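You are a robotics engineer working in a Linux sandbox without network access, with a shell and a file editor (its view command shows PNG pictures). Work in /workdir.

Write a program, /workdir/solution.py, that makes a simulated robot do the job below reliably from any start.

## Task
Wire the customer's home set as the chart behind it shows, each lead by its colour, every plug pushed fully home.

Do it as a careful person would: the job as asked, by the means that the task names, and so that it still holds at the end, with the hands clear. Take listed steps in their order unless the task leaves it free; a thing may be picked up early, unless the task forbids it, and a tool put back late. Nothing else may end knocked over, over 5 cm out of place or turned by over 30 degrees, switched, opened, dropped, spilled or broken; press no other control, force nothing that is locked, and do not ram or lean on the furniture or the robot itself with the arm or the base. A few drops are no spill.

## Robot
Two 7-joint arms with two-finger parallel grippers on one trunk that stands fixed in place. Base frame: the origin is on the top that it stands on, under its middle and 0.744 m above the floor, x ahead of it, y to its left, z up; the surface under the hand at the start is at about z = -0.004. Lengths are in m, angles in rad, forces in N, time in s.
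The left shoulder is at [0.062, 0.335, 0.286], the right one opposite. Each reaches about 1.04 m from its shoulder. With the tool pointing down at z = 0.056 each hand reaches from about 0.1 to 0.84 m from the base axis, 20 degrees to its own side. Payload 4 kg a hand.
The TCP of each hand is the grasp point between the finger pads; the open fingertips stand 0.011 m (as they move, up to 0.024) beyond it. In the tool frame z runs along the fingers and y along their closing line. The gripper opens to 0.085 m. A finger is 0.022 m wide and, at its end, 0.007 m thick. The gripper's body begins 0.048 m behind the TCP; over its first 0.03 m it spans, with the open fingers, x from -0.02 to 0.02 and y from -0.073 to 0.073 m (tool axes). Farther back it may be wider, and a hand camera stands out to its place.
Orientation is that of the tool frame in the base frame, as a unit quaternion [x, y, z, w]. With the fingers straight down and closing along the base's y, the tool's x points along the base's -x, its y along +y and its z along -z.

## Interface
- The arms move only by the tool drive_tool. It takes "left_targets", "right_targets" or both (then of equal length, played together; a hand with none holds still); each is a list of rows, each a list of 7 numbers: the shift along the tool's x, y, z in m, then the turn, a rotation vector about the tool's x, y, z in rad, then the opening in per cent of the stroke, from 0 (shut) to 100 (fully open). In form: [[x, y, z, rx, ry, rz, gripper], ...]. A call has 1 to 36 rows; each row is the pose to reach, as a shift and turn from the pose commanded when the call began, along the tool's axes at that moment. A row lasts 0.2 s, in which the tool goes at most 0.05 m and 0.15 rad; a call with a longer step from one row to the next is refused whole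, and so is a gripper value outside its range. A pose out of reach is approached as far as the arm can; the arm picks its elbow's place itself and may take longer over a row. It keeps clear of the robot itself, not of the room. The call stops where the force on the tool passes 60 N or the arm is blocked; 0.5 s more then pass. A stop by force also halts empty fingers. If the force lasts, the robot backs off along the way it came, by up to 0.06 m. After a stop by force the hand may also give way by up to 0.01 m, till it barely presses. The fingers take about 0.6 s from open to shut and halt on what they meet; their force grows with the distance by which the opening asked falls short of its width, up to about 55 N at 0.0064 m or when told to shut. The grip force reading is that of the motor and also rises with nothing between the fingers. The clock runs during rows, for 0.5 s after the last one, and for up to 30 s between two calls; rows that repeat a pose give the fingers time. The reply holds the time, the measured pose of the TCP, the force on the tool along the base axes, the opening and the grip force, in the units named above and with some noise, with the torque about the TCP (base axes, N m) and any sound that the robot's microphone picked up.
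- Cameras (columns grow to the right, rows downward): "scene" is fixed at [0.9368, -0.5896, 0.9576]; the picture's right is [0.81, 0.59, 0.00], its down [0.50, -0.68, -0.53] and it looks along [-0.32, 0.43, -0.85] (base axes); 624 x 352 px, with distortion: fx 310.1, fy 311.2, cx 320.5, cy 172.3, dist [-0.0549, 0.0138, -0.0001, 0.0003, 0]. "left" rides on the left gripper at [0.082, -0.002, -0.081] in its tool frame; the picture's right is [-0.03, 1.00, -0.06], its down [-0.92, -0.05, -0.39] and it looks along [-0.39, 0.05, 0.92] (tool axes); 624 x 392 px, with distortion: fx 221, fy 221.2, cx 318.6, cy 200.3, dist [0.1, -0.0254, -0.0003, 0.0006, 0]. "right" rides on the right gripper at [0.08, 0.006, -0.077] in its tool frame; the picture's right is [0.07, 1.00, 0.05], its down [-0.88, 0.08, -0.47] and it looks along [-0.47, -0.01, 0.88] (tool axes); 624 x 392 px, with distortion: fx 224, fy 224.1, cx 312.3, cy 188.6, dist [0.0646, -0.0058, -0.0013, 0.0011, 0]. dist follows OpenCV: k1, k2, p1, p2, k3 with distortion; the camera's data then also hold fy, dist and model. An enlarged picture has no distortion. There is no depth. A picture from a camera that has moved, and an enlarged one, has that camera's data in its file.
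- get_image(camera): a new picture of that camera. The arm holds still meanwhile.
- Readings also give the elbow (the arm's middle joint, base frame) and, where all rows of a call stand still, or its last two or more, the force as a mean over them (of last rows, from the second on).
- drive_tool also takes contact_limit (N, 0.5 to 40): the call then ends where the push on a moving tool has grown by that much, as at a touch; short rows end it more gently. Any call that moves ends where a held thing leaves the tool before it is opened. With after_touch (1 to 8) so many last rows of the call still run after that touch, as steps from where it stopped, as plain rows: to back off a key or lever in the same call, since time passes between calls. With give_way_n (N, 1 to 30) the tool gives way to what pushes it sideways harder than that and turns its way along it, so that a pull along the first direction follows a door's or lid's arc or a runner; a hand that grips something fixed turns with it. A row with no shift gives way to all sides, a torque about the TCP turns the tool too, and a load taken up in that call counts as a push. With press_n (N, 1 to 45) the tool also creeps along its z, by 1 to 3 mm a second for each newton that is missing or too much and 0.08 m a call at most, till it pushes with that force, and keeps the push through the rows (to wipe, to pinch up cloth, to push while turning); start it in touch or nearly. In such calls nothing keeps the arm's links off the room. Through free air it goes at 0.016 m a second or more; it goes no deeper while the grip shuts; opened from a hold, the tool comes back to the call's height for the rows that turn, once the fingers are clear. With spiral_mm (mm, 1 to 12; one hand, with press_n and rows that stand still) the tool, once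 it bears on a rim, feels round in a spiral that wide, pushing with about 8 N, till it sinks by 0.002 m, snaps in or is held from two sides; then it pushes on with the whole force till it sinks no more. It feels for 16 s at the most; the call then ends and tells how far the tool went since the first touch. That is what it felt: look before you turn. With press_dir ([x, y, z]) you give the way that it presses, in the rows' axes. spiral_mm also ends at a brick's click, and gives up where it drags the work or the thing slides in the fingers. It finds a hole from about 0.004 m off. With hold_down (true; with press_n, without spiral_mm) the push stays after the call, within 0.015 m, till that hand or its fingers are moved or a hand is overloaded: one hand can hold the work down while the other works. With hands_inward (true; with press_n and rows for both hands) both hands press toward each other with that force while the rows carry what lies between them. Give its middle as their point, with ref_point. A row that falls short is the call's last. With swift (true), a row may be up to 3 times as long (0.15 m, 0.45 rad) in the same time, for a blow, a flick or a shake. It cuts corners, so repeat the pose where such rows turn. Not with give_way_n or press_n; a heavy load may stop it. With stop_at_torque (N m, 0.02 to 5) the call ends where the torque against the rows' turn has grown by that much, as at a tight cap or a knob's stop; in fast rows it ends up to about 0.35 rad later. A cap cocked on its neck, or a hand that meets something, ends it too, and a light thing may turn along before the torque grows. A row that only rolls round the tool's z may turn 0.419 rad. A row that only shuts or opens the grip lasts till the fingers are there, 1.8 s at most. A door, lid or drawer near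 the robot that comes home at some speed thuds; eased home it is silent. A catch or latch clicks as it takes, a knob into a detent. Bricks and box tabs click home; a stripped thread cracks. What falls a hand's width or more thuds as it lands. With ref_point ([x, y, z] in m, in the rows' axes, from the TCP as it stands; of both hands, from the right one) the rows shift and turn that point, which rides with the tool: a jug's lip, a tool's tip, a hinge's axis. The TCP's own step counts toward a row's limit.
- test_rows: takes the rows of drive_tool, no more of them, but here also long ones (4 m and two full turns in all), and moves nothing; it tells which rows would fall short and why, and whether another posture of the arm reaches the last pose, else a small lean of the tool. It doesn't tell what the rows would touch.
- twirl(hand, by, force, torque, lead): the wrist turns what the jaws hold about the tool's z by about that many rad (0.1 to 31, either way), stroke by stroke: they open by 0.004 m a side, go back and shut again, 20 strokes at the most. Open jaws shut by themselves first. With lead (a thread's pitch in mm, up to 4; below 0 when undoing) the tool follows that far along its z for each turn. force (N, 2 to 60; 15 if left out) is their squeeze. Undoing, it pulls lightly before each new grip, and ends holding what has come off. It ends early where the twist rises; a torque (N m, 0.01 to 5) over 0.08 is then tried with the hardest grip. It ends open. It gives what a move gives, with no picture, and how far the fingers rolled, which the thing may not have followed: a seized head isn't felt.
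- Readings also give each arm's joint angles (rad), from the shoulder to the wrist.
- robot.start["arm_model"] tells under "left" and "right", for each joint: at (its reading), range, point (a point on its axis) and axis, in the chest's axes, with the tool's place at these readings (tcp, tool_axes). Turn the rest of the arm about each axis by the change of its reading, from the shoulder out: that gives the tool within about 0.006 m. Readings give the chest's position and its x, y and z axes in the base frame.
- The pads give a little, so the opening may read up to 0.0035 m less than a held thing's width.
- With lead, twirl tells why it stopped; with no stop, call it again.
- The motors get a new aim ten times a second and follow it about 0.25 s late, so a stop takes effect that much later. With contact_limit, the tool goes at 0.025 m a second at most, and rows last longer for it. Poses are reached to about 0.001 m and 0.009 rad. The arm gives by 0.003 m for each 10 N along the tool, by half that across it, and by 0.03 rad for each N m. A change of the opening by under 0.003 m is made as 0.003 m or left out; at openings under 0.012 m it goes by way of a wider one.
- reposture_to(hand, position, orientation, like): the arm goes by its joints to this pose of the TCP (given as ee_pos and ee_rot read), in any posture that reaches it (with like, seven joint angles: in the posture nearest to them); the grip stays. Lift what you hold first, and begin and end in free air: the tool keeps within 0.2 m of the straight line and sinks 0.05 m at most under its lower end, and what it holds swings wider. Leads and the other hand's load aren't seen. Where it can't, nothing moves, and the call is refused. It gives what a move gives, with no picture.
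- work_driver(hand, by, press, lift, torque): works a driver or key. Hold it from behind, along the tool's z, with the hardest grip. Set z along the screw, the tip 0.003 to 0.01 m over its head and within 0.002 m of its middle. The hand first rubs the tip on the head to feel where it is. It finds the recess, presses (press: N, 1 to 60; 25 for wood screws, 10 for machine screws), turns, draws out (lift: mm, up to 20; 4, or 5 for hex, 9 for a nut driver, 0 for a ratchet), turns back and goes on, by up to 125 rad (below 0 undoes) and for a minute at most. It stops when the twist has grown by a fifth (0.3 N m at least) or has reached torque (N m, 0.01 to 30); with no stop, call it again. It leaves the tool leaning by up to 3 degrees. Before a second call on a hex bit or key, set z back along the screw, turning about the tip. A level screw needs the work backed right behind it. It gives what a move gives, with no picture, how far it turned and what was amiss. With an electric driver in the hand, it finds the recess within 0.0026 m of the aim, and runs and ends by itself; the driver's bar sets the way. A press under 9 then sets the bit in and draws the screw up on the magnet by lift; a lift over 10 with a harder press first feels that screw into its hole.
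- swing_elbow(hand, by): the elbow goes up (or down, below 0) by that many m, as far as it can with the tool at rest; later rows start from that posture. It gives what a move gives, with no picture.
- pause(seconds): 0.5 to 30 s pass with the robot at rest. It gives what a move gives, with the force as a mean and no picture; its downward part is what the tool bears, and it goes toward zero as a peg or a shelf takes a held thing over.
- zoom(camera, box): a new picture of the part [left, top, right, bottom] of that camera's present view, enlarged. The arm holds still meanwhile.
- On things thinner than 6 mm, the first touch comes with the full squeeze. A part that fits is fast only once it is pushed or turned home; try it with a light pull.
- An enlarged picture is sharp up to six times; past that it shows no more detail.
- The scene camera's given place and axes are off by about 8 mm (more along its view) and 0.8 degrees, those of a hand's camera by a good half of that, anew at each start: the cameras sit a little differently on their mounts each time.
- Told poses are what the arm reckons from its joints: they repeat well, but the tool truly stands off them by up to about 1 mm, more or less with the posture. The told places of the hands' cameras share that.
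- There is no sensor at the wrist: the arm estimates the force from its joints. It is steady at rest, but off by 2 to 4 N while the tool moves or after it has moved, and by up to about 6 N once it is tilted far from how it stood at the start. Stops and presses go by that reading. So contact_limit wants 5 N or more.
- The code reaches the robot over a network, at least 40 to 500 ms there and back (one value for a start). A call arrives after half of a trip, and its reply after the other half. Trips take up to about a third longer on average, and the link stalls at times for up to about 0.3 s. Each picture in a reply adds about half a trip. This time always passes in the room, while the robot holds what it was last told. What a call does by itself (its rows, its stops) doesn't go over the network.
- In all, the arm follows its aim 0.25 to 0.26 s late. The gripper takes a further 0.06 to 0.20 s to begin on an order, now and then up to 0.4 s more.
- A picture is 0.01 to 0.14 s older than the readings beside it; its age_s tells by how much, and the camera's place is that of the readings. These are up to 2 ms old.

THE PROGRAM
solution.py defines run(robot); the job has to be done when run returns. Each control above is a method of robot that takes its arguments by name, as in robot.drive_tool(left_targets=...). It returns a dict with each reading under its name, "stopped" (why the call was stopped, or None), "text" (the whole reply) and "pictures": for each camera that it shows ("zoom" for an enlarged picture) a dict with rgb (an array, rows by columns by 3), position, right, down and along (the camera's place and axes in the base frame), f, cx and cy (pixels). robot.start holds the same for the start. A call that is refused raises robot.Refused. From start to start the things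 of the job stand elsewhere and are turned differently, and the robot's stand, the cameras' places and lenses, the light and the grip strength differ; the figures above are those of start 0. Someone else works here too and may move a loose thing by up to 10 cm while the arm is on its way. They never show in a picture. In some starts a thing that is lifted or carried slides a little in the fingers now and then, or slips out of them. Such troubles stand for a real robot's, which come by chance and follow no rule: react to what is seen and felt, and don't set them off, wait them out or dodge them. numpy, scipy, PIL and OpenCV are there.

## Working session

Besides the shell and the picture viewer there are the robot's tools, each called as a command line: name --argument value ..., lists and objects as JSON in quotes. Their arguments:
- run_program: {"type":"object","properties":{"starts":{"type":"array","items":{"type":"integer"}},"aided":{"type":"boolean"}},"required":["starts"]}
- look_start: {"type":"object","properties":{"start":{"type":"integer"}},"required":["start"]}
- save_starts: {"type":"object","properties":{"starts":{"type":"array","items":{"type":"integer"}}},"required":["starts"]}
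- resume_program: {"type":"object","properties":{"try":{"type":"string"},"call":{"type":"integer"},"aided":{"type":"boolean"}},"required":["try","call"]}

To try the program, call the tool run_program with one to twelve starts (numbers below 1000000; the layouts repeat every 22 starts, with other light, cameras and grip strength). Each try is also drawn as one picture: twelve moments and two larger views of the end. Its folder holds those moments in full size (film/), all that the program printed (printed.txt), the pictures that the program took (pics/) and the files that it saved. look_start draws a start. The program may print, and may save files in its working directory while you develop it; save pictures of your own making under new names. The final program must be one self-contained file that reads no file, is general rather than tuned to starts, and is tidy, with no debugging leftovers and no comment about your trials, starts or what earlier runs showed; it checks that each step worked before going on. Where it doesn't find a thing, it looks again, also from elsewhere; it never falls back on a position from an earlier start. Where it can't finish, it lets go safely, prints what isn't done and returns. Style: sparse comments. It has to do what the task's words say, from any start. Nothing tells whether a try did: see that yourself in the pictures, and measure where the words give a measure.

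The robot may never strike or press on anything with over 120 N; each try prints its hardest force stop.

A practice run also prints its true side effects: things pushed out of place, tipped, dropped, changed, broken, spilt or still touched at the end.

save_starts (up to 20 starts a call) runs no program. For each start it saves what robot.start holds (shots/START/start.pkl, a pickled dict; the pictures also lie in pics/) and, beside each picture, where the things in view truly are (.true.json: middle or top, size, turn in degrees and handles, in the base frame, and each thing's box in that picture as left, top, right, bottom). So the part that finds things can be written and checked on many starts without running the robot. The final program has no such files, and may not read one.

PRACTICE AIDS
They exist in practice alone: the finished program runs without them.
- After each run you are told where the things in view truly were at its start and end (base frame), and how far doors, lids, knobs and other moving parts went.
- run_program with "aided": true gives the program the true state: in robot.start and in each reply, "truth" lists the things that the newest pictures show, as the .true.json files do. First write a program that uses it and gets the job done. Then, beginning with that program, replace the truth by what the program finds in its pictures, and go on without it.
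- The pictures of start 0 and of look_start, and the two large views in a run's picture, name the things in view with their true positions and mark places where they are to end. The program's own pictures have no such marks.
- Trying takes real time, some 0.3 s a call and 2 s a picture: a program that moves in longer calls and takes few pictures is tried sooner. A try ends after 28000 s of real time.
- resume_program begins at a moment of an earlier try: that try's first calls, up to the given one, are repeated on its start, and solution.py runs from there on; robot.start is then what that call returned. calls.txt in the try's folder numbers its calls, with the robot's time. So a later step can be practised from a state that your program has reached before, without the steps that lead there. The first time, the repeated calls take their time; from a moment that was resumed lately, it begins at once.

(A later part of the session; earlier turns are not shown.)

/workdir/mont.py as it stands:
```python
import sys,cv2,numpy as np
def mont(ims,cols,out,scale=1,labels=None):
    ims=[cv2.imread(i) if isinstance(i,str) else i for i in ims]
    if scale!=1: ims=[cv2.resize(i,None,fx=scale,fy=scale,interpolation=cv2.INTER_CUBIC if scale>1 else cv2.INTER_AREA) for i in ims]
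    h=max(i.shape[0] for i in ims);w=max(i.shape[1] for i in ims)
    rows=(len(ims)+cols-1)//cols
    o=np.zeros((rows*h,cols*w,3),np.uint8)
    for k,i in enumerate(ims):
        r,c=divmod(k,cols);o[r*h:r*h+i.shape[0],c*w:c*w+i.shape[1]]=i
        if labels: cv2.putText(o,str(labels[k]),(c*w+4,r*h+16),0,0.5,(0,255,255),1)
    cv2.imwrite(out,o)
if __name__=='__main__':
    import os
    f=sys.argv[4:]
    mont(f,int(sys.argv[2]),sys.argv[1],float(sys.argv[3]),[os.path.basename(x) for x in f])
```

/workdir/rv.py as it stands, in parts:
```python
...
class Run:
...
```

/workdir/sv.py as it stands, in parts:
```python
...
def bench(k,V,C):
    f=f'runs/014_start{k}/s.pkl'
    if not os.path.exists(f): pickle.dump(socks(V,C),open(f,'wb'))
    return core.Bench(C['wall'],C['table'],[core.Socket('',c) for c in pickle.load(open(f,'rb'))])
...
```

```bash
cd /workdir && cat src/h_job.py
```

```text
# The job

class Job:
    def __init__(self, robot):
        self.readings = dict(robot.start)
        self.arms = [Arm(robot, name, self.readings) for name in ("left", "right")]
        self.wall = self.bench = None
        self.setbacks = []
        self.chance = np.random.default_rng(0)

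    def orient(self):
        """Looks about from above the partition to calibrate the cameras and find the set."""
        arms, lanes = self.arms, (0.15, -0.37)
        move_both(arms, [hand_pose([*a.pose[:2], max(0.425, a.pose[2])], a.pose[5]) for a in arms])
        move_both(arms, [hand_pose([*a.pose[:2], 0.5], a.pose[5], tilt, 0.0)
                         for a, tilt in zip(arms, (0.35, 0.21))])
        for arm, y in zip(arms, lanes):
            pose = hand_pose([0.44, y, 0.49], 0, 0.25)
            arm.reposture(pose, arm.postures(pose[None])[0][0, 7])
        views = [[arm.look()] for arm in arms]
        for x, dy, z, heading, tilt in ((0.4, 0.03, 0.48, -0.7, 0.2), (0.48, 0.05, 0.47, -1.35, 0.15),
                                        (0.58, 0.02, 0.45, -1.0, 0.25), (0.57, 0, 0.45, 0, 0.2),
                                        (0.58, -0.02, 0.45, 1.0, 0.25), (0.5, -0.04, 0.47, 1.4, 0.15)):
            move_both(arms, [hand_pose([x, y + dy, z], heading, tilt, 0.0) for y in lanes])
            for arm, seen in zip(arms, views):
                seen.append(arm.look())
        (arms[0].mount, left), (arms[1].mount, right) = map(calibrate, views)
        cloud = np.vstack([left, right])
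        self.wall = arms[0].wall = arms[1].wall = Wall(cloud, views[0] + views[1])
        move_both(arms, [hand_pose([0.52, 0.42 * arm.side, 0.5], 0, 0.25) for arm in arms])
        for arm in arms:
            arm.travel(self.rest_pose(arm, 0.13, 0.47), self.rest_pose(arm))
        return cloud, views[0] + views[1]

    def rest_pose(self, arm, out=0.2, z=0.3):
        along = (0.42 * arm.side - self.wall.point(out, 0, 0)[1]) / self.wall.along[1]
        return hand_pose(self.wall.point(out, along, z), 0, 0.3)

    def make_way(self, arm):
        other = self.arms[arm is self.arms[0]]
        if np.linalg.norm(other.pose - self.rest_pose(other)) > 0.05:
            other.travel(self.rest_pose(other))

    def vantage(self, arm, point, spread=(np.zeros(3),)):
        """Poses near a point, as far out and as upright as the arm manages."""
        for back in np.arange(0, 0.2, 0.015):
            for tilt in (0.05, 0.17, 0.3, 0.42):
                poses = [hand_pose(point - back * self.wall.normal + shift, self.wall.heading, tilt)
                         for shift in spread]
                if arm.slack(poses).min() > 0.002 and (not self.bench or self.bench.clears(poses).all()):
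                    return poses
        raise Trouble(f"the {arm.name} arm cannot look there")

    def map_sockets(self, cloud, chart_views):
        wall = self.wall
        out = wall.out(cloud)
        table = np.median(cloud[(out > 0.27) & (out < 0.55) & (np.abs(cloud[:, 2]) < 0.04), 2]) - 0.007
        tops = cloud[(out > 0.12) & (out < 0.3) & (np.abs(cloud[:, 2] - table - DEVICE_HEIGHT) < 0.012)]
        middle = np.mean(np.percentile(tops @ wall.along, [1, 99]))
        front, sightings = 0.257, {arm: [] for arm in self.arms}
        for offset, height in ((0, 0.115), (0.028, 0.1), (0.014, 0.13)):
            for arm in self.arms:
                self.make_way(arm)
                for along in middle + offset - arm.side * np.arange(-0.42, 0.43, 0.056):
                    if arm.serves(wall.point(front, along, 0), 0.05):
                        arm.travel(*self.vantage(arm, wall.point(front + 0.078, along, table + height)))
                        face = wall.point(front, along, table + SOCKET_HEIGHT)
                        view = arm.look(face, 0.24)
                        sightings[arm] += [(view, *blob) for blob in socket_blobs(view, face, wall.heading)]
            sockets = locate_sockets(sum(sightings.values(), []), wall, table)
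            if sockets:
                table = np.median([socket.centre[2] for socket in sockets]) - SOCKET_HEIGHT
                front = np.median([wall.out(socket.centre) for socket in sockets])
            if sorted(s.shape for s in sockets) == sorted(2 * [kind.socket for kind in KINDS.values()]):
                break
        else:
            raise Trouble(f"found {len(sockets)} sockets, which do not match the leads")
        for socket, colour in zip(sockets, read_chart(chart_views, wall, sockets)):
            socket.colour = colour
        for arm in self.arms:
            own = locate_sockets(sightings[arm], wall, table)
            arm.sockets = {socket: next(s.centre for s in own + [socket]
                                        if np.linalg.norm(s.centre - socket.centre) < 0.004)
                           for socket in sockets if arm.serves(socket.centre)}
        self.bench = Bench(wall, table, sockets)

    def open_sockets(self, colour=None):
        return [s for s in self.bench.sockets if not s.filled and colour in (None, s.colour)]

    def doubt(self, plug):
        return sum(colour == plug.colour and np.linalg.norm(place - plug.middle) < 0.012
                   for colour, place in self.setbacks)

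    def survey(self):
        """Pairs the loose plugs with the open sockets of their colour."""
        bench, seen = self.bench, []
        colours = {socket.colour for socket in self.open_sockets()}
        stations = np.linspace(0.02, bench.length, 4) + self.chance.uniform(-0.04, 0.04)
        for arm in sorted(self.arms, key=lambda arm: arm.pose[2]):
            for along in stations[::arm.side]:
                if bench.point(0.08, along)[1] * arm.side > 0:
                    self.make_way(arm)
                    arm.opening = 0.085
                    arm.travel(*self.vantage(arm, bench.point(0.09, along, 0.25)))
                    view = arm.look(bench.point(0.13, along), 0.48)
                    seen.append((view, [plug for c in colours for plug in find_plugs(view, bench, c)]))
        self.overviews = [view for view, _ in seen]
        plugs = sorted(distinct(sum((found for _, found in seen), [])),
                       key=lambda plug: 0.05 * self.doubt(plug) - plug.score)
        pairs = []
        for colour in colours:
            sockets = self.open_sockets(colour)
            loose = [plug for plug in plugs if plug.colour == colour][:len(sockets)]
            apart = [[((plug.middle - s.centre) @ bench.along) ** 2 for plug in loose] for s in sockets]
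            pairs += [(loose[j], sockets[i]) for i, j in zip(*linear_sum_assignment(apart))]
        return pairs

    def burial(self, socket, plug):
        """How badly a lead from this socket would cover a loose plug; over 1 it bars the fingers."""
        out, along, _ = self.bench.local(plug.place([0.02, 0, 0]))
        aside = abs(along - self.bench.local(socket.centre)[1])
        return over(0.028, aside, 0.02) * np.interp(out, (0.07, 0.11, 0.25), (1.6, 0.5, 0.2))

    def choose(self, pairs):
        def covered(plug, socket):
            return [0] + [self.burial(socket, other) for other, _ in pairs if other is not plug]

        def cost(pair):
            plug, socket = pair
            crowd = sum(np.linalg.norm(other.middle - plug.middle) < 0.03 for other, _ in pairs)
            return (sum(covered(plug, socket)) + 0.5 * crowd + 0.7 * self.doubt(plug) - plug.score
                    + 0.2 * len(self.open_sockets(plug.colour)) - 4 * self.bench.local(plug.middle)[0])

        plug, socket = min(pairs, key=cost)
        return plug, socket, max(covered(plug, socket)) < 1

    def inspect(self, arm, plug):
        """Looks at a plug from three sides and fits its pose."""
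        bench = self.bench
        out, along, _ = bench.local(plug.middle)
        spread = [-0.035 * bench.along, 0.035 * bench.along, 0.05 * bench.normal]
        views = []
        for pose in self.vantage(arm, bench.point(max(out - 0.08, 0.005), along, 0.11), spread):
            arm.travel(pose)
            views.append(arm.look(plug.place([0.03, 0, 0]), 0.2))
        found = [fit_plug(guess, views, bench, ANYHOW) for guess in [plug] + find_plugs(views[2], bench, plug.colour)
                 if np.linalg.norm(guess.middle - plug.middle) < 0.012]
        plug = max(found, key=lambda plug: plug.score)
        if plug.score < LEAST_SCORE:
            raise Trouble("it is not where it seemed to be")
        return plug, views

    def seat(self, arm, socket, gap=0.0):
        """The plug as it sits `gap` short of home, by this arm's own sight of the socket."""
        centre = arm.sockets[socket] + gap * self.bench.normal
        return Plug(socket.colour, np.r_[centre, self.bench.heading, 0, 0, 1])

    def can_insert(self, arm, grasps, socket):
        if socket not in arm.sockets:
            return np.zeros(len(grasps), bool)
        before, home = ([g.hand_for(self.seat(arm, socket, gap)) for g in grasps] for gap in (LEAD_IN, 0))
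        return (arm.slack(before) > 0) & self.bench.clears(home)

    def handiness(self, arm, plugs, socket):
        """Room the arm has at these plugs; over 0.5 if it can take them straight to the socket."""
        usual, stretched = ([hand_pose(p.place([0.018 - back, 0, 0.02]), p.heading if back == 0 else 0, tilt) for p in plugs]
                            for back, tilt in ((0, 0.21), (0.015, 0.5)))
        direct = self.can_insert(arm, [Grasp(usual[0], plugs[0], 0, 0, True)], socket) & (arm.slack(usual) > 0)
        return np.where([arm.serves(p.middle) for p in plugs], direct + arm.slack(stretched).clip(-0.2), -2)

    def plan_grasp(self, arm, plug, relief, socket):
        """The best grasp within reach; a square one only if it can go on to the socket."""
        doubt = self.doubt(plug)
        grasps = list(possible_grasps(plug, relief, lambda: self.chance.uniform(0, 0.8 * min(doubt, 3))))
        grasps = ([g for g in grasps if g.square and socket]
                  + [replace(g, square=False, cost=g.cost + 1 / (1 + doubt)) for g in grasps])
        grasps.sort(key=lambda grasp: grasp.cost)
        for first in range(0, len(grasps), 60):
            batch = grasps[first:first + 60]
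            poses = [grasp.pose for grasp in batch]
            for grasp in itertools.compress(batch, (arm.slack(poses) > 0) & self.bench.clears(poses)):
                if not grasp.square or self.can_insert(arm, [grasp], socket)[0]:
                    return grasp
        raise Trouble("the fingers cannot get at it")

    def resting_place(self, arm, grasp, socket):
        """A free spot for the plug from which it is easier to plug in."""
        bench, plug = self.bench, grasp.plug
        alongs = bench.local(plug.middle)[1] + np.arange(-0.15, 0.16, 0.015)
        swing = wrap(bench.heading - plug.heading)
        area = grid(0, np.eye(3)[0], np.linspace(-0.014, 0.045, 20), np.eye(3)[1], np.linspace(-0.024, 0.024, 17))
        shown = [(view, sum(colour_maps(view, bench).values())) for view in self.overviews]
        options = []
        for turned in (swing, swing / 2, 0):
            goals = [Plug(plug.colour, np.r_[bench.point(out, along)[:2], plug.state[2:] + [0, turned, 0, 0, 0]])
                     for out in np.arange(0.03, 0.16, 0.02) for along in alongs]
            poses = [grasp.hand_for(goal) for goal in goals]
            areas = np.array([goal.place(area).reshape(-1, 3) for goal in goals])
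            clutter = np.nan_to_num(np.fmin.reduce([v.sample(areas, image) for v, image in shown]), nan=1).mean(1)
            handy = np.max([self.handiness(a, goals, socket) for a in self.arms], 0) > 0.5
            possible = (arm.slack(poses) > 0) & bench.clears(poses)
            for i in np.flatnonzero(possible):
                goal = goals[i]
                cost = 8 * clutter[i] - handy[i] + abs(swing - turned)
                cost += 0.5 * sum(self.burial(s, goal) for s in bench.sockets if s is not socket)
                cost += np.linalg.norm(goal.middle - plug.middle) + 3 * np.linalg.norm(goal.middle - socket.centre)
                if arm.serves(goal.middle) and abs(grasp.pose[5] + turned) < 2.1:
                    options.append((cost, goal))
        if not options:
            raise Trouble("there is no better place for it")
        return min(options, key=lambda option: option[0])[1]

    def aloft(self, grasp, plug):
        """The hand's pose with the plug lifted over the others and clear of the devices."""
        out, _, height = self.bench.local(plug.state[:3])
        return shifted(grasp.hand_for(plug), max(LEAD_IN - out, 0) * self.bench.normal + (0.06 - height) * UP)

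    def pick_up(self, arm, grasp, goal):
        plug = grasp.plug
        arm.opening = grasp.opening
        arm.travel(shifted(grasp.pose, 0.075 * UP), shifted(grasp.pose, 0.045 * UP), pace=0.7,
                   then=[grasp.pose, self.aloft(grasp, plug), self.aloft(grasp, goal), grasp.hand_for(goal)])
        again = fit_plug(plug, [arm.look(plug.middle, 0.11)], self.bench, LYING, 0.002)
        shift = (again.middle - plug.middle) * (1 - UP)
        note("hover", score=again.score, shift=shift @ plug.axes, turn=again.heading - plug.heading)
        if again.score < LEAST_SCORE or np.linalg.norm(shift) > 0.002:
            raise Trouble("it has moved")
        arm.move(shifted(grasp.pose, 0.018 * UP), pace=0.3, contact_limit=6)
        arm.move(grasp.pose, pace=0.06, contact_limit=6)
        if self.readings["stopped"]:
            short = arm.pose[2] - grasp.pose[2]
            note("touch", short=short)
            if short > 0.004:
                raise Trouble("the fingers met something")
            arm.move(shifted(arm.pose, 0.0015 * UP))
        hand = arm.pose
        width = arm.grip(0)
        note("grip", width=width, wanted=grasp.width, off=arm.pose - grasp.pose)
        if not -0.003 < width - grasp.width < (0.0025 if grasp.square else 0.006):
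            raise Trouble(f"the fingers closed to {width:.4f} m")
        if grasp.square:
            across = axes_of(arm.pose)[:, 1]
            plug.state[3], plug.state[5] = np.arctan2(across[0], -across[1]), -across[2]
            plug.state[:3] += across * (across @ (arm.pose[:3] - plug.state[:3]))
        grasp.pose, grasp.width = arm.pose, width

    def carry(self, arm, grasp, goal):
        lifted = self.aloft(grasp, grasp.plug_at(arm.pose))
        arm.move(lifted + (arm.pose - lifted) * [0, 0, 0.6, 0, 0, 0], lifted, pace=0.3, contact_limit=15)
        self.check_hold(arm, grasp)
        arm.travel(self.aloft(grasp, goal), then=[grasp.hand_for(goal)], pace=0.5, contact_limit=15)
        arm.move(grasp.hand_for(goal), pace=0.12, contact_limit=6)

    def check_hold(self, arm, grasp):
        if arm.read("grip_width") < grasp.width - 0.002:
            raise Trouble("it slipped from the fingers")
        if self.readings["stopped"]:
            raise Trouble(self.readings["stopped"])

    def insert(self, arm, grasp, socket):
        normal = self.bench.normal

        def gap():
            return (grasp.plug_at(arm.pose).state[:3] - arm.sockets[socket]) @ normal

        def push():
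            return arm.read("force") @ normal - idle

        def press(force):
            """The wrist gives under load, so the hand is swung about it to stay upright."""
            give = 0.0006 * force
            arm.move(arm.pose + np.r_[-give * normal, give / HAND * self.bench.along], pace=0.05)

        arm.move(grasp.hand_for(self.seat(arm, socket, LEAD_IN)))
        idle = arm.read("force") @ normal
        arm.look(grasp.plug_at(arm.pose).state[:3], 0.08)
        note("before", plug=grasp.plug_at(arm.pose), socket=arm.sockets[socket])
        arm.move(grasp.hand_for(self.seat(arm, socket)), pace=0.05, contact_limit=10)
        snapped = "snap" in self.readings["text"]
        for _ in range(16):
            note("push", gap=gap(), force=push(), snapped=snapped)
            if snapped or push() > (14 if gap() > grasp.plug.kind.nose[0] - 0.002 else 52):
                break
            press(6)
            snapped = "snap" in self.readings["text"]
        if snapped:
            press(4)
            note("push", gap=gap(), force=push(), snapped=snapped)
        for _ in range(3):
            if push() > 3:
                press(-push())
        if not snapped:
            arm.move(grasp.hand_for(self.seat(arm, socket, LEAD_IN)), pace=0.1, contact_limit=8)
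            note("back", gap=gap(), force=push())
            if gap() > 0.002:
                raise Trouble("it did not go home")
        socket.filled = True

    def let_go(self, arm, grasp):
        if arm.opening == 0:
            arm.grip(max(float(arm.read("grip_width")), grasp.width) + 0.007)
        rise = max(self.bench.table + 0.115 - arm.pose[2], 0)
        arm.travel(shifted(arm.pose, rise * UP), pace=0.4)

    def attempt(self, plug, socket, free, others):
        arm = max(self.arms, key=lambda arm: self.handiness(arm, [plug], socket)[0])
        note("attempt", arm=arm.name, plug=plug, socket=self.bench.sockets.index(socket), free=free)
        self.make_way(arm)
        plug, views = self.inspect(arm, plug)
        others = [other for other in others if np.linalg.norm(other.middle - plug.middle) > 0.01]
        relief = Relief(self.bench, plug, views, others + self.bench.plugged())
        note("inspected", plug=plug, others=others + self.bench.plugged())
        grasp = self.plan_grasp(arm, plug, relief, socket if free else None)
        goal = self.seat(arm, socket, LEAD_IN) if grasp.square else self.resting_place(arm, grasp, socket)
        note("grasp", grasp=grasp, goal=goal)
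        try:
            self.pick_up(arm, grasp, goal)
            arm.look(plug.state[:3], 0.08)
            note("held", plug=plug)
            try:
                self.carry(arm, grasp, goal)
                if grasp.square:
                    self.check_hold(arm, grasp)
                    self.insert(arm, grasp, socket)
            except Trouble:
                height = self.bench.local(arm.pose[:3])[2] - self.bench.local(grasp.pose[:3])[2]
                arm.move(shifted(arm.pose, -height * UP), pace=0.12, contact_limit=6)
                raise
        finally:
            self.let_go(arm, grasp)
        if socket.filled:
            seen = fit_plug(self.seat(arm, socket), [arm.look(goal.state[:3], 0.1)], self.bench, LYING)
            note("seated", score=seen.score, off=(seen.state[:3] - arm.sockets[socket]) @ seen.axes)

    def wire(self):
        self.map_sockets(*self.orient())
        note("mapped", bench=self.bench, wall=self.wall, mounts={a.name: a.mount for a in self.arms}, sockets={a.name: list(a.sockets.values()) for a in self.arms})
        for _ in range(ROUNDS):
            if not self.open_sockets():
                break
            pairs = self.survey()
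            note("survey", plugs=[p for p, _ in pairs], missing=len(self.open_sockets()) - len(pairs))
            if not pairs:
                continue
            plug, socket, free = self.choose(pairs)
            try:
                self.attempt(plug, socket, free, [other for other, _ in pairs if other is not plug])
            except Trouble as trouble:
                note("trouble", why=str(trouble))
                self.setbacks.append((plug.colour, plug.middle))
        for arm in self.arms:
            self.make_way(arm)


LEAD_IN, ROUNDS = 0.018, 22


def run(robot):
    job = Job(robot)
    job.wire()
    print("open:", [s.colour for s in job.open_sockets()])
```

```bash
cd /workdir && cat rv.py av.py t18.py t22.py lg.py; ls runs; ls runs/016_start12 | head -20
```

```text
# run viewer: load(dir) -> R with .views (each has .n, .truth), .notes, .bench ; attempts
import core,lg,numpy as np,sys,warnings,cv2
from core import *
from sv import seg,draw,BGR
from mont import mont
warnings.simplefilter('ignore'); np.set_printoptions(precision=3,suppress=True,linewidth=220); core.note=lambda *a,**k:None
def obj(v):
    if isinstance(v,list): return [obj(x) for x in v]
        d={k:obj(x) for k,x in v.items() if k!='__c'}
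        if '__c' not in v: return d
        c=getattr(core,v['__c']); o=c.__new__(c); o.__dict__.update(d); return o
    return v
class Run:
    def __init__(s,name):
        s.name=name; s.L=lg.read('runs/'+name); s.ev=[]; st=s.L[0][2]; s.views=[]; s.bench=None
        for n,kw,r in s.L:
            if n=='note':
                r=obj(r); r['n']=st.get('n'); r['st']=st; s.ev.append((kw,r))
                if kw=='mapped': s.bench=r['bench']; s.wall=r['wall']; s.mounts=r['mounts']; s.map=r
            elif n=='zoom' and 'refused' not in r:
                h=kw['camera']; v=View(r['pictures']['zoom'],np.zeros(6),Arm(None,h,st).pose,st[h+'_grip_width']); v.arm=h; v.truth=r.get('truth'); v.n=r['n']; v.st=st
                s.views.append(v); s.ev.append(('view',v))
            elif 'refused' not in r: st=r; s.ev.append(('call',dict(r,kw=kw,name=n)))
        if s.bench:
            for v in s.views: v.remount(s.mounts[v.arm])
        s.att=[]; cur=None; pend=[]
        for w,r in s.ev:
            if w=='survey':
                cur={'survey':r,'over':pend[-4:],'views':[],'push':[],'calls':[],'ev':[]}
                if s.att: s.att[-1]['views']=s.att[-1]['views'][:-4]
                s.att.append(cur)
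            elif w=='view':
                pend.append(r)
                if cur: cur['views'].append(r)
            elif cur and w=='call': cur['calls'].append(r)
            elif cur and w=='push': cur['push'].append(r)
            elif cur: cur[w]=r; r['view']=pend[-1]
            if cur: cur['ev'].append((w,r))
    def loc(s,p): return '(%d,%d|%d°)'%(*(1000*np.array(s.bench.local(p.middle)[:2])),np.degrees(wrap(p.heading-s.bench.heading)))
    def line(s,i):
        a=s.att[i]; mm=lambda v:','.join('%.1f'%x for x in np.atleast_1d(1000*v))
        t='%d n%d'%(i,a['survey']['n'])+(' miss%d'%a['survey']['missing'] if a['survey']['missing'] else '')
        if 'attempt' in a: r=a['attempt']; t+=' %s %s%s s%.2f>%d%s'%(r['arm'][0],r['plug'].colour,s.loc(r['plug']),r['plug'].score,r['socket'],'' if r['free'] else '!')
        if 'inspected' in a: p=a['inspected']['plug']; t+=' i%.2f z%s'%(p.score,mm(s.bench.local(p.middle)[2]))
        if 'grasp' in a: g=a['grasp']['grasp']; t+=' %s c%.1f t%.2f'%('SQ' if g.square else 'st%d'%(g.width*1000)+s.loc(a['grasp']['goal']),g.cost,np.hypot(*g.pose[3:5]))
        if 'hover' in a: t+=' h%.2f'%a['hover']['score']
        if 'touch' in a: t+=' touch'+mm(a['touch']['short'])
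        if 'grip' in a: t+=' w'+mm(a['grip']['width'])
        for w,r in a['ev']:
            if w=='inhand': t+=' ih%.2f[%s]'%(r['score'],mm(r['off']))
        if a['push']: P=a['push']; t+=' P '+' '.join('%s/%d%s'%(mm(r['gap']),r['force'],'*'*r['snapped']) for r in (P if len(P)<5 else P[:1]+P[-3:]))
        if 'back' in a: t+=' back'+mm(a['back']['gap'])
        if 'seated' in a: t+=' seat%.2f[%s]'%(a['seated']['score'],mm(a['seated']['off']))
        if any('leant' in c['text'] for c in a['calls']): t+=' LEANT'
        if 'trouble' in a: t+=' !! '+a['trouble']['why'][:90]
        return t
def calls(R,a,b):
    for w,r in R.ev:
        if w=='call' and a<=r['n']<=b:
            h=r['kw'].get('hand') or ('left' if 'left_targets' in r['kw'] else 'right'); A=Arm(None,h,r)
            print(r['n'],r['name'][:5],h[0],r['clock'],np.round(A.pose,4),r[h+'_force'],r[h+'_grip_width'],np.round(r[h+'_joint angles'],1),str(lg.extra(r))[:110])
if __name__=='__main__':
    for n in sys.argv[1:]:
        R=Run(n); print('==',n,'cpu',[round(r['cpu']) for w,r in R.ev if w not in('view','call')][-1:])
        for i in range(len(R.att)): print(R.line(i))
# av.py run:att ... -> v/a.png, one row per attempt: inspect, plan+fingers, hover, held, before, last
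from rv import *
def row(R,i):
    a=R.att[i]; V=a['views']; print(R.name,R.line(i)); ims=[]
    p=a['inspected']['plug'] if 'inspected' in a else a['attempt']['plug']
    ims.append(draw(V[0],[p]))
    if 'grasp' in a:
        g=a['grasp']['grasp']; r=Relief(R.bench,p,V[:3],a['inspected']['others'])
        sp=np.arange(-0.09,0.09,0.0005); plan=grid(np.r_[p.middle[:2],R.bench.table+0.005],np.eye(3)[1],sp,np.eye(3)[0],sp)
        im=np.uint8(np.nan_to_num(V[2].sample(plan)))[...,::-1].copy(); h=cv2.applyColorMap(np.uint8(np.clip(r.heights/0.024,0,1)*255),cv2.COLORMAP_JET)
        for o in(im,h):
            for s in(-1,1):
                c=g.pose[:3]+np.array([[x,s*(g.opening/2+y),0.0242] for x,y in((-.011,0),(.011,0),(.011,.007),(-.011,.007))])@axes_of(g.pose).T
                cv2.polylines(o,[np.int32((c[:,:2]-r.corner)/0.0005)],1,(255,0,255))
        f=lambda o:cv2.resize(o.transpose(1,0,2)[::-1,::-1][40:280,84:276],(312,388))
        ims.append(np.hstack([f(im),f(h)]))
    for v in V[3:][:4]:
        q=[]
        if v is a.get('hover',{}).get('view'): q=[p]
        if v is a.get('held',{}).get('view'): q=[a['held']['plug']]
        if v is a.get('before',{}).get('view'): q=[a['before']['plug']]
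        q=[r['plug'] for w,r in a['ev'] if w=='inhand' and r['view'] is v] or q
        ims.append(draw(v,q))
    return (ims+[ims[0]*0]*6)[:6]
if __name__=='__main__':
    RR={}; ims=[]
    for x in sys.argv[1:]:
        n,k,i=x.split(':'); n=n+'_start'+k; R=RR[n]=RR.get(n) or Run(n)
        for j in i.split(','): ims+=row(R,int(j))
    mont(ims,6,'v/a.png',0.53)
from rv import *
for n in sys.argv[1:]:
    R=Run(n); b=R.bench; T0=[o for o in R.L[0][2]['truth'] if 'plug' in o['name']]
    T=np.mean([o['centre'][2]-o['size'][1]/2 for o in T0]); print(n,'table est-true %.1f'%(1000*(b.table-T)),T0[0]['size'],{h:(1000*(np.array(s)[:,2]-T)).round(1) for h,s in R.map['sockets'].items()},{h:(1000*b.local(np.array(s))[0]).round(1) for h,s in R.map['sockets'].items()})
    for i,a in enumerate(R.att):
        if 'grip' not in a: continue
        p=a['inspected']['plug']; h=a['attempt']['arm']; pose=Arm(None,h,a['grip']['st']).pose; A=axes_of(pose); tip=pose[:3]+0.0243*A[:,2]
        t='%d %s %s z%.1f pit%.0f rol%.0f sc%.2f tip%.1f x%.1f tilt%.2f/%.2f w%.1f hov%s'%(i,h[0],p.colour[:3],1000*(p.middle[2]-T),*np.degrees(p.state[4:6]),p.state[6],1000*(tip[2]-T),1000*(tip-p.state[:3])@p.axes[:,0],A[2,0],A[2,1],1000*a['grip']['width'],(1000*a['hover']['shift'][:2]).round(1))
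        for key in('held','before'):
            if key in a and p.colour!='white':
                q=a[key]['plug']; c=q.place([0.0125,0,0]); O=[o for o in a[key]['view'].truth if o['name']==p.colour+' plug']
                if O: o=min(O,key=lambda o:np.linalg.norm(o['centre']-c)); t+=' %s%s t%d'%(key[0],(1000*(o['centre']-c)@q.axes).round(1),o['tilt'])
        print(t)
from rv import *
ims=[]
for n in sys.argv[1:]:
    R=Run(n)
    for i,a in enumerate(R.att):
        if 'before' not in a: continue
        v=a['before']['view']; p=a['before']['plug']; v.colours={p.colour:np.float32(np.where(v.hand_mask(),np.nan,1))}
        q=fit_plug(p,[v],None,(0.002,0.002,0.0005,0.02,0.02,0.02,0.002),0.002)
        bad=[fit_plug(Plug(p.colour,np.r_[p.place([d,0,0]),p.state[3:]]),[v],None,(0.002,0.002,0.0005,0.02,0.02,0.02,0.002),0.002) for d in(-0.005,-0.0025,0.0025,0.005)]
        P=a['push']; F=max([r['force'] for r in P if not r['snapped']],default=0)
        print(n[-2:],i,p.colour,'%.2f'%q.score,(1000*(q.state[:3]-p.state[:3])@p.axes).round(1),np.degrees(q.state[3:6]-p.state[3:6]).round(1),' '.join('%.2f/%.1f'%(b.score,1000*(b.state[:3]-p.state[:3])@p.axes[:,0]) for b in bad),'F%.0f'%F,P[-1]['snapped'])
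        if p.colour in('black','white'): ims.append(np.uint8(255*(draw(v,[q])[:,180:440]/255)**0.6))
mont(ims[:14],7,'v/a.png')
import pickle,cv2,numpy as np,glob
def read(d):
    f=open(d+'/log.pkl','rb'); out=[]
    while True:
        try: n,kw,r=pickle.load(f)
        except Exception: return out
        for p in r.get('pictures',{}).values(): p['rgb']=cv2.imdecode(np.frombuffer(p['rgb'],np.uint8),1)
        out.append((n,kw,r))
def extra(r): return [l for l in r.get('text','').split('\n') if not l.startswith(('left_','right_','clock','chest')) and 'joints allow' not in l]
003_start13
004_start13
005_start20
006_start20
007_start20
008_start20
009_start20
010_start20
011_start20
012_start1
012_start11
012_start13
012_start2
012_start4
012_start7
013_start13
013_start20
014_start11
014_start12
014_start13
014_start14
014_start15
014_start16
014_start17
014_start18
014_start19
014_start20
014_start21
015_start15
015_start20
016_start12
016_start14
016_start16
016_start17
017_start16
calls.txt
film
film.png
log.pkl
pics
printed.txt
solution.py
```

```bash
cd /workdir && python3 rv.py 016_start14 016_start16 016_start17 2>&1 | cut -c1-260; cat dev_push.py; cat runs/017_start16/printed.txt | cut -c1-200 | head -60
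```

```text
== 016_start14 cpu [86]
0 n142 l yellow(62,578|-19°) s0.84>9 i0.86 z7.2 SQ c0.0 t0.09 h0.95 w14.1 P 7.2/1 4.2/23 -0.1/20* -0.2/25* seat0.86[-0.6,0.5,-0.0]
1 n179 l white(138,748|44°) s0.87>10 i0.81 z7.8 st20(63,657|0°) c2.0 t0.29 h0.82 w0.0 !! the fingers closed to 0.0000 m
2 n204 l white(107,756|-131°) s0.73>10 i0.62 z8.2 st20(60,658|-133°) c1.1 t0.16 h0.62 w19.5
3 n233 l white(97,673|40°) s0.85>11 i0.82 z6.6 SQ c1.3 t0.16 h0.78 w19.5 P 7.4/2 -7.2/33 -6.8/3 -7.0/2 back18.0 !! it did not go home
4 n283 l white(62,662|59°) s0.94>10 i0.80 z7.0 SQ c0.0 t0.09 h0.77 w19.5 P 8.2/0 8.1/6 8.0/13 8.1/19 back18.2 !! it did not go home
5 n319 l white(44,690|-24°) s0.85>11 i0.84 z7.0 SQ c0.0 t0.09 h0.88 w19.5 P 6.8/1 4.3/15 0.8/17* 0.8/21* seat0.72[0.6,0.2,0.0]
6 n359 l white(36,648|40°) s0.95>10 i0.84 z5.3 st20(83,633|0°) c1.3 t0.09 h0.92 w19.9
7 n388 l white(86,625|51°) s0.95>10 i0.80 z7.1 SQ c0.0 t0.16 h0.77 w19.5 P 6.5/0 4.3/18 0.3/19* -0.1/22* seat0.61[-0.2,0.6,0.0]
8 n428 l yellow(30,553|-14°) s0.87>6 i0.88 z9.0 SQ c0.1 t0.21 h0.98 w14.1 P 6.8/1 3.3/14 1.4/18* 0.8/21* seat0.93[-0.4,0.1,-0.0]
9 n467 r black(112,-4|-20°) s0.79>1 i0.67 z6.9 st4(62,70|0°) c2.2 t0.55 h0.56 w2.3
10 n498 r green(77,172|31°) s0.96>0 i0.91 z8.9 SQ c0.0 t0.09 h1.02 w14.1 P 5.0/8 2.0/10 0.3/12* -0.2/15* seat0.94[-0.2,-0.0,-0.0]
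11 n534 r green(28,223|-54°) s0.92>2 i0.87 z6.7 st4(42,147|0°) c2.0 t0.16 h0.02 !! it has moved
== 016_start16 cpu [142]
0 n86 r green(150,166|-32°) s0.88>0 i0.87 z6.5 st14(83,30|0°) c1.2 t0.45 h0.93 w14.7
1 n113 r blue(138,304|12°) s0.81>8 i0.81 z4.9 st14(43,455|0°) c1.1 t0.35 h0.93 w14.7
2 n142 r green(77,173|-22°) s0.87>2 i0.89 z6.1 SQ c0.0 t0.09 h0.96 w14.7 P 6.0/1 4.7/17 0.4/18* 0.3/22* seat0.88[0.1,0.4,0.0]
3 n179 r green(80,46|51°) s0.94>0 i0.96 z6.8 SQ c0.2 t0.21 h0.94 w14.7 P 7.2/-2 -9.2/41 -9.3/44 -9.3/44 back-6.9 seat0.87[3.0,-0.1,0.0]
4 n229 l black(223,960|154°) s0.87>3 !! it is not where it seemed to be
5 n244 l yellow(108,631|-8°) s0.84>9 i0.90 z6.1 SQ c0.1 t0.21 h1.01 w14.7 P 4.7/8 0.4/7* -0.3/10* seat0.83[-0.6,0.5,0.0]
6 n280 r red(48,371|-2°) s0.96>4 i0.98 z6.0 SQ c0.0 t0.09 h1.03 w14.7 P 4.0/8 1.6/10 -1.4/12* -1.5/17* seat0.96[-1.0,-0.0,0.0]
7 n315 l red(89,470|-49°) s0.93>5 i0.90 z7.1 st14(43,455|0°) c1.1 t0.35 h1.00 w0.0 LEANT !! the fingers closed to 0.0000 m
8 n338 l white(54,660|3°) s0.93>10 i0.92 z5.6 SQ c0.0 t0.09 h0.87 w20.6 P 8.0/2 4.6/16 -0.1/15* -0.1/18* seat0.94[0.5,-0.1,0.0]
9 n375 l white(37,759|-32°) s0.97>11 i0.93 z5.4 SQ c0.1 t0.00 h0.92 w20.6 P 6.7/1 3.7/13 3.7/20 3.6/28 back3.7 !! it did not go home
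10 n424 r blue(68,228|44°) s0.86>7 i0.90 z7.7 SQ c0.0 t0.16 h0.95 w14.7 P 4.5/2 1.2/10 -0.3/13* -0.3/16* seat0.84[-0.8,-0.2,0.0]
11 n459 l yellow(145,524|58°) s0.93>6 i0.84 z6.0 st14(64,374|0°) c4.1 t0.44 h0.88 w0.0 !! the fingers closed to 0.0000 m
12 n483 l yellow(153,516|62°) s0.91>6 i0.82 z6.4 st14(61,374|31°) c5.1 t0.44 h0.95 w0.0 !! the fingers closed to 0.0000 m
13 n507 r black(26,-38|22°) s0.89>1 i0.94 z4.3 SQ c0.5 t0.09 h0.98 w11.5 P 4.7/8 1.2/20 1.0/28 0.8/28 back1.6 seat1.00[3.3,0.2,0.0]
14 n556 r black(19,53|19°) s0.73>3 i0.75 z5.7 SQ c0.4 t0.00 h0.78 w11.5 P 5.4/8 2.3/22 2.0/27 1.9/25 back3.1 !! it did not go home
15 n608 r black(5,230|1°) s1.01>3 !! it is not where it seemed to be
16 n624 l yellow(155,514|61°) s0.83>6 i0.84 z5.5 st14(62,372|30°) c5.7 t0.44 h0.95 w0.0 !! the fingers closed to 0.0000 m
17 n647 r black(4,211|0°) s0.97>3 i0.90 z31.6 SQ c0.0 t0.09 h1.00 w11.5 P 6.7/1 6.4/21 6.4/25 6.4/26 back17.9 !! it did not go home
18 n698 r black(57,232|-97°) s0.54>3 i0.57 z5.5 SQ c0.1 t0.00 h0.54 w11.5 P 5.9/-2 4.4/15 -0.1/14* -0.2/18* seat0.89[-1.2,-0.1,0.0]
19 n736 l white(7,733|0°) s0.59>11 !! it is not where it seemed to be
20 n751 l blue(62,480|-71°) s0.82>8 i0.84 z10.6 st14(43,525|0°) c1.5 t0.21 h0.88 w15.7 LEANT
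21 n780 l blue(40,526|-44°) s0.84>8 i0.86 z9.1 st14(83,541|0°) c1.2 t0.21 h0.98 w14.7
== 016_start17 cpu [76]
0 n91 r black(87,-44|0°) s0.99>1 i0.88 z6.0 SQ c0.4 t0.26 h0.87 w11.6 P 6.1/0 -4.0/2 -4.1/10 -6.3/7 back16.5 !! it did not go home
1 n140 l white(113,676|17°) s0.81>11 i0.79 z5.6 SQ c0.4 t0.26 h0.81 w20.0 P 7.9/0 -5.9/33 -12.7/33* -12.7/33* seat0.75[1.0,-0.1,0.0]
2 n185 l white(104,592|25°) s0.89>10 i0.81 z5.5 st20(64,636|0°) c1.1 t0.35 h0.86 w20.4
3 n212 l white(63,637|0°) s0.87>10 i0.84 z5.9 SQ c0.0 t0.09 h0.82 w20.4 P 9.0/0 9.0/7 7.8/11 7.4/17 back19.2 !! it did not go home
4 n250 r blue(185,305|11°) s0.83>7 i0.82 z6.9 st14(83,425|0°) c1.3 t0.55 h0.87 w14.4
5 n280 r red(133,491|1°) s0.96>5 i0.95 z7.4 st14(83,341|0°) c1.2 t0.45 h1.05 w14.4
6 n308 l white(32,637|0°) s0.92>10 i0.90 z5.7 SQ c0.0 t0.09 h0.95 w20.0 P 9.1/0 9.0/6 8.8/13 7.4/16 back18.1 !! it did not go home
7 n343 l yellow(54,543|-15°) s0.87>9 i0.89 z5.4 SQ c0.0 t0.16 h0.95 w14.4 P 4.2/8 3.0/13 -1.1/12* -1.1/17* seat0.76[-1.0,0.3,0.0]
8 n379 r green(39,141|6°) s0.86>0 i0.82 z7.4 SQ c0.0 t0.09 h0.88 w14.4 P 5.2/0 4.3/11 0.6/12* 0.0/16* seat0.87[-0.5,-0.1,-0.0]
9 n414 r green(89,242|-62°) s0.82>2 i0.82 z7.6 SQ c0.1 t0.21 h0.87 w14.4 P 5.6/7 4.5/12 0.3/13* -0.2/18* seat0.88[-0.8,0.1,-0.0]
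def run(robot):
    r=dict(robot.start); a=Arm(robot,'left',r); a.opening=0; n=level(0.0773)
    def show(t): print(t,a.pose,r['left_force'],r['left_grip_width'],'snap' in r['text'],r['stopped'])
    for F in (10,10,10,10,10,10):
        a.move(a.pose-a.give(F*n),pace=0.05); show('step')
    for _ in range(2): a.move(a.pose+a.give(a.read('force')),pace=0.1); show('unload')
    a.move(a.pose-a.give(50*n),pace=0.05); show('long')
    for _ in range(2): a.move(a.pose+a.give(a.read('force')),pace=0.1); show('unload')
    a.drive([a.pose]*15,press_n=45,press_dir=(-n@axes_of(a.pose)).tolist()); show('press')
    for _ in range(2): a.move(a.pose+a.give(a.read('force')),pace=0.1); show('unload')
step [ 0.6383  0.2692  0.0477 -0.0015 -0.0121  0.084 ] [8.2, -0.1, 0.8] 0.0206 False None
step [ 0.6365  0.2689  0.0475 -0.0017 -0.0061  0.084 ] [13.9, 1.6, -0.9] 0.0206 False None
step [ 0.6363  0.2689  0.0477 -0.0057 -0.0082  0.08  ] [25.6, 2.3, -3.2] 0.0206 False None
step [ 0.6363  0.2689  0.0476  0.0003 -0.008   0.086 ] [27.1, 2.0, -0.7] 0.0206 False None
step [ 0.6363  0.2688  0.0474  0.0001 -0.002   0.08  ] [28.1, 3.1, 3.1] 0.0206 False None
step [ 0.6362  0.2686  0.0475  0.0002 -0.006   0.076 ] [27.7, 2.0, 4.5] 0.0206 False None
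unload [ 0.6361  0.2688  0.0475 -0.0019 -0.0021  0.082 ] [23.5, 2.8, -2.5] 0.0206 False None
unload [ 0.6361  0.2689  0.0475 -0.0038 -0.0042  0.084 ] [0.2, 2.1, 1.4] 0.0206 False None
long [ 0.6326  0.2686  0.047  -0.0004  0.01    0.08  ] [26.6, 1.2, 4.7] 0.0206 True None
unload [ 0.6321  0.2685  0.0474 -0.0062  0.0058  0.08  ] [16.7, 1.1, -0.3] 0.0206 False None
unload [ 0.6322  0.2684  0.0473 -0.0023  0.0079  0.08  ] [1.4, 0.5, 2.5] 0.0206 False None
press [ 0.6284  0.2681  0.0496  0.0177 -0.1455  0.0782] [2.5, 0.2, 0.7] 0.0206 False stopped in row 15 (left hand): the arm was blocked; the commanded pose is now the measured one
unload [ 0.6284  0.2681  0.0496  0.0198 -0.1474  0.0782] [-2.5, -1.1, -1.0] 0.0206 False None
unload [ 0.6285  0.2681  0.0495  0.0177 -0.1455  0.0782] [-0.2, -0.8, -0.6] 0.0206 False None
```

View /workdir/runs/016_start16/film.png

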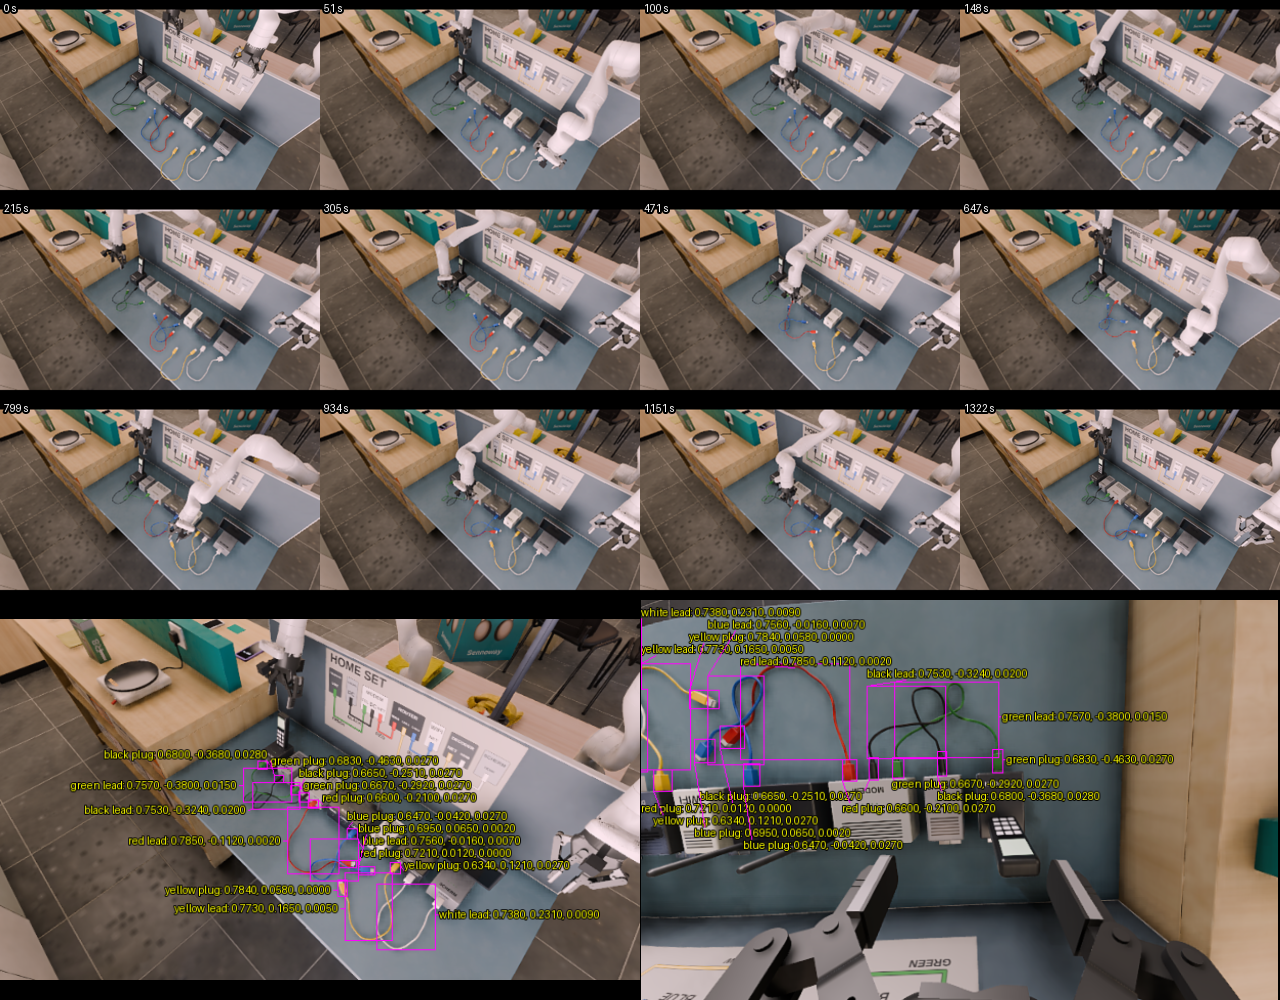

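```bash
cd /workdir && python3 av.py 016:16:11,16,20 016:14:1,11 | cut -c1-200; cat > t23.py <<'E'
from rv import *
import sv
for n in (14,16,17):
    R=Run('016_start%d'%n); print(n,R.bench.length,[o['size'] for o in R.L[0][2]['truth'] if o['name']=='red plug'][:1])
E
python3 t23.py; cat sv.py | head -40; cat t17.py
```

```text
016_start16 11 n459 l yellow(145,524|58°) s0.93>6 i0.84 z6.0 st14(64,374|0°) c4.1 t0.44 h0.88 w0.0 !! the fingers closed to 0.0000 m
016_start16 16 n624 l yellow(155,514|61°) s0.83>6 i0.84 z5.5 st14(62,372|30°) c5.7 t0.44 h0.95 w0.0 !! the fingers closed to 0.0000 m
016_start16 20 n751 l blue(62,480|-71°) s0.82>8 i0.84 z10.6 st14(43,525|0°) c1.5 t0.21 h0.88 w15.7 LEANT
016_start14 1 n179 l white(138,748|44°) s0.87>10 i0.81 z7.8 st20(63,657|0°) c2.0 t0.29 h0.82 w0.0 !! the fingers closed to 0.0000 m
016_start14 11 n534 r green(28,223|-54°) s0.92>2 i0.87 z6.7 st4(42,147|0°) c2.0 t0.16 h0.02 !! it has moved
14 0.7359170344224725 [[0.014, 0.012, 0.047]]
16 0.7339188432649327 [[0.015, 0.013, 0.049]]
17 0.7337197735895272 [[0.014, 0.013, 0.048]]
import core,lg,pickle,os,numpy as np,warnings
warnings.simplefilter('ignore'); np.set_printoptions(precision=4,suppress=True,linewidth=200)
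def load(k,run='014'):
    d=f'runs/{run}_start{k}'; L=lg.read(d); st=L[0][2]; V=[]
    for n,kw,r in L:
        if n!='zoom': st=r; continue
        h=kw['camera']; v=core.View(r['pictures']['zoom'],np.zeros(6)); v.arm=h; v.truth=r.get('truth'); v.st=st
        v.hand=v.pose=core.Arm(None,h,st).pose; v.opening=st[h+'_grip_width']; w=kw['box'][2]-kw['box'][0]; z=v.pose[2]
        v.kind='high' if z>0.4 else ('over' if w==624 else 'mid' if w>200 else 'plug') if z>0.2 else 'low' if w==624 else 'sock'; V.append(v)
    if not os.path.exists(d+'/cal.pkl'):
        pickle.dump({(h,a):core.calibrate([v for v in V if v.arm==h and v.kind in kinds]) for h in('left','right') for a,kinds in (('high',['high']),)},open(d+'/cal.pkl','wb'))
    C=pickle.load(open(d+'/cal.pkl','rb'))
    for v in V: v.remount(C[v.arm,'high'][0])
    X=np.vstack([C[h,'high'][1] for h in('left','right')])
    if not os.path.exists(d+'/wall.pkl'): pickle.dump(core.Wall(X,[v for v in V if v.kind=='high']),open(d+'/wall.pkl','wb'))
    C['wall']=pickle.load(open(d+'/wall.pkl','rb')); C['cloud']=X
    C['table']=np.mean([o['centre'][2]-o['size'][1]/2 for o in L[0][2]['truth'] if 'plug' in o['name'] and o['tilt']>88])
    return V,C,L
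def socks(V,C):
    w=C['wall']; T=C['table']
    S=[b[1] for v in V if v.kind=='sock' for b in core.socket_blobs(v,w.point(0.257,v.pose[:3]@w.along,T+0.032),w.heading)]
    tt=np.sort([s@w.along for s in S if abs(s[2]-T-0.033)<0.007]); return [w.point(0.2575,g.mean(),T+0.033) for g in np.split(tt,np.flatnonzero(np.diff(tt)>0.01)+1)]
def bench(k,V,C):
    f=f'runs/014_start{k}/s.pkl'
    if not os.path.exists(f): pickle.dump(socks(V,C),open(f,'wb'))
    return core.Bench(C['wall'],C['table'],[core.Socket('',c) for c in pickle.load(open(f,'rb'))])
import cv2
BGR=dict(black=(0,0,0),green=(0,200,0),blue=(255,0,0),red=(0,0,255),yellow=(0,255,255),white=(255,255,255))
def seg(v,b):
    m=core.colour_maps(v,b); return np.uint8(np.clip(128+sum(np.nan_to_num(m[c])[...,None]*(np.array(BGR[c])-128) for c in m),0,255))
def draw(v,plugs,im=None):
    im=v.rgb[...,::-1].copy() if im is None else im
    for p in plugs:
        for u in v.project(p.place(core.outline(p,v)[0])):
            if 0<=u[0]<623 and 0<=u[1]<387: im[int(round(u[1])),int(round(u[0]))]=(255,0,255)
        cv2.putText(im,'%s%.2f'%(p.colour[:3],p.score),tuple(np.int32(v.project(p.middle))+[14,0]),0,0.4,(0,255,255))
    return im
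# offline smoke test of the planner
from sv import *
from core import *
import time
core.note=lambda *a,**k:None
for k in (14,20):
    V,C,L=load(k); b=bench(k,V,C); j=Job.__new__(Job); j.wall=C['wall']; j.bench=b; j.setbacks=[]; j.chance=np.random.default_rng(0)
    j.arms=[Arm(None,n,L[0][2]) for n in('left','right')]; j.overviews=[v for v in V if v.kind=='mid']
    for s,c in zip(b.sockets,'green black green black red red yellow blue blue yellow white white'.split()): s.colour=c
    for a in j.arms: a.wall=j.wall; a.sockets={s:s.centre for s in b.sockets if a.serves(s.centre)}
    P=distinct([p for v in j.overviews for c in COLOURS for p in find_plugs(v,b,c)])
    for p in P:
        t=time.time(); s=j.open_sockets(p.colour)[0]; arm=max(j.arms,key=lambda a:j.handiness(a,[p],s)[0])
        r=Relief(b,p,[v for v in V if v.kind in('mid','over')][:8],[o for o in P if o is not p]); t1=time.time()
        try: g=j.plan_grasp(arm,p,r,s)
        except Trouble as e: print(p.colour,e); continue
        t2=time.time(); goal=None if g.square else j.resting_place(arm,g,s)
        print(k,p.colour,round(p.score,2),arm.name,np.round(b.local(p.middle),3),g.square,round(g.cost,2),g.width,round(g.opening,4),((g.pose[:3]-p.state[:3])@p.axes).round(4),g.pose[3:].round(2),goal and np.round(b.local(goal.middle),3),np.round([t1-t,t2-t1,time.time()-t2],1))
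```

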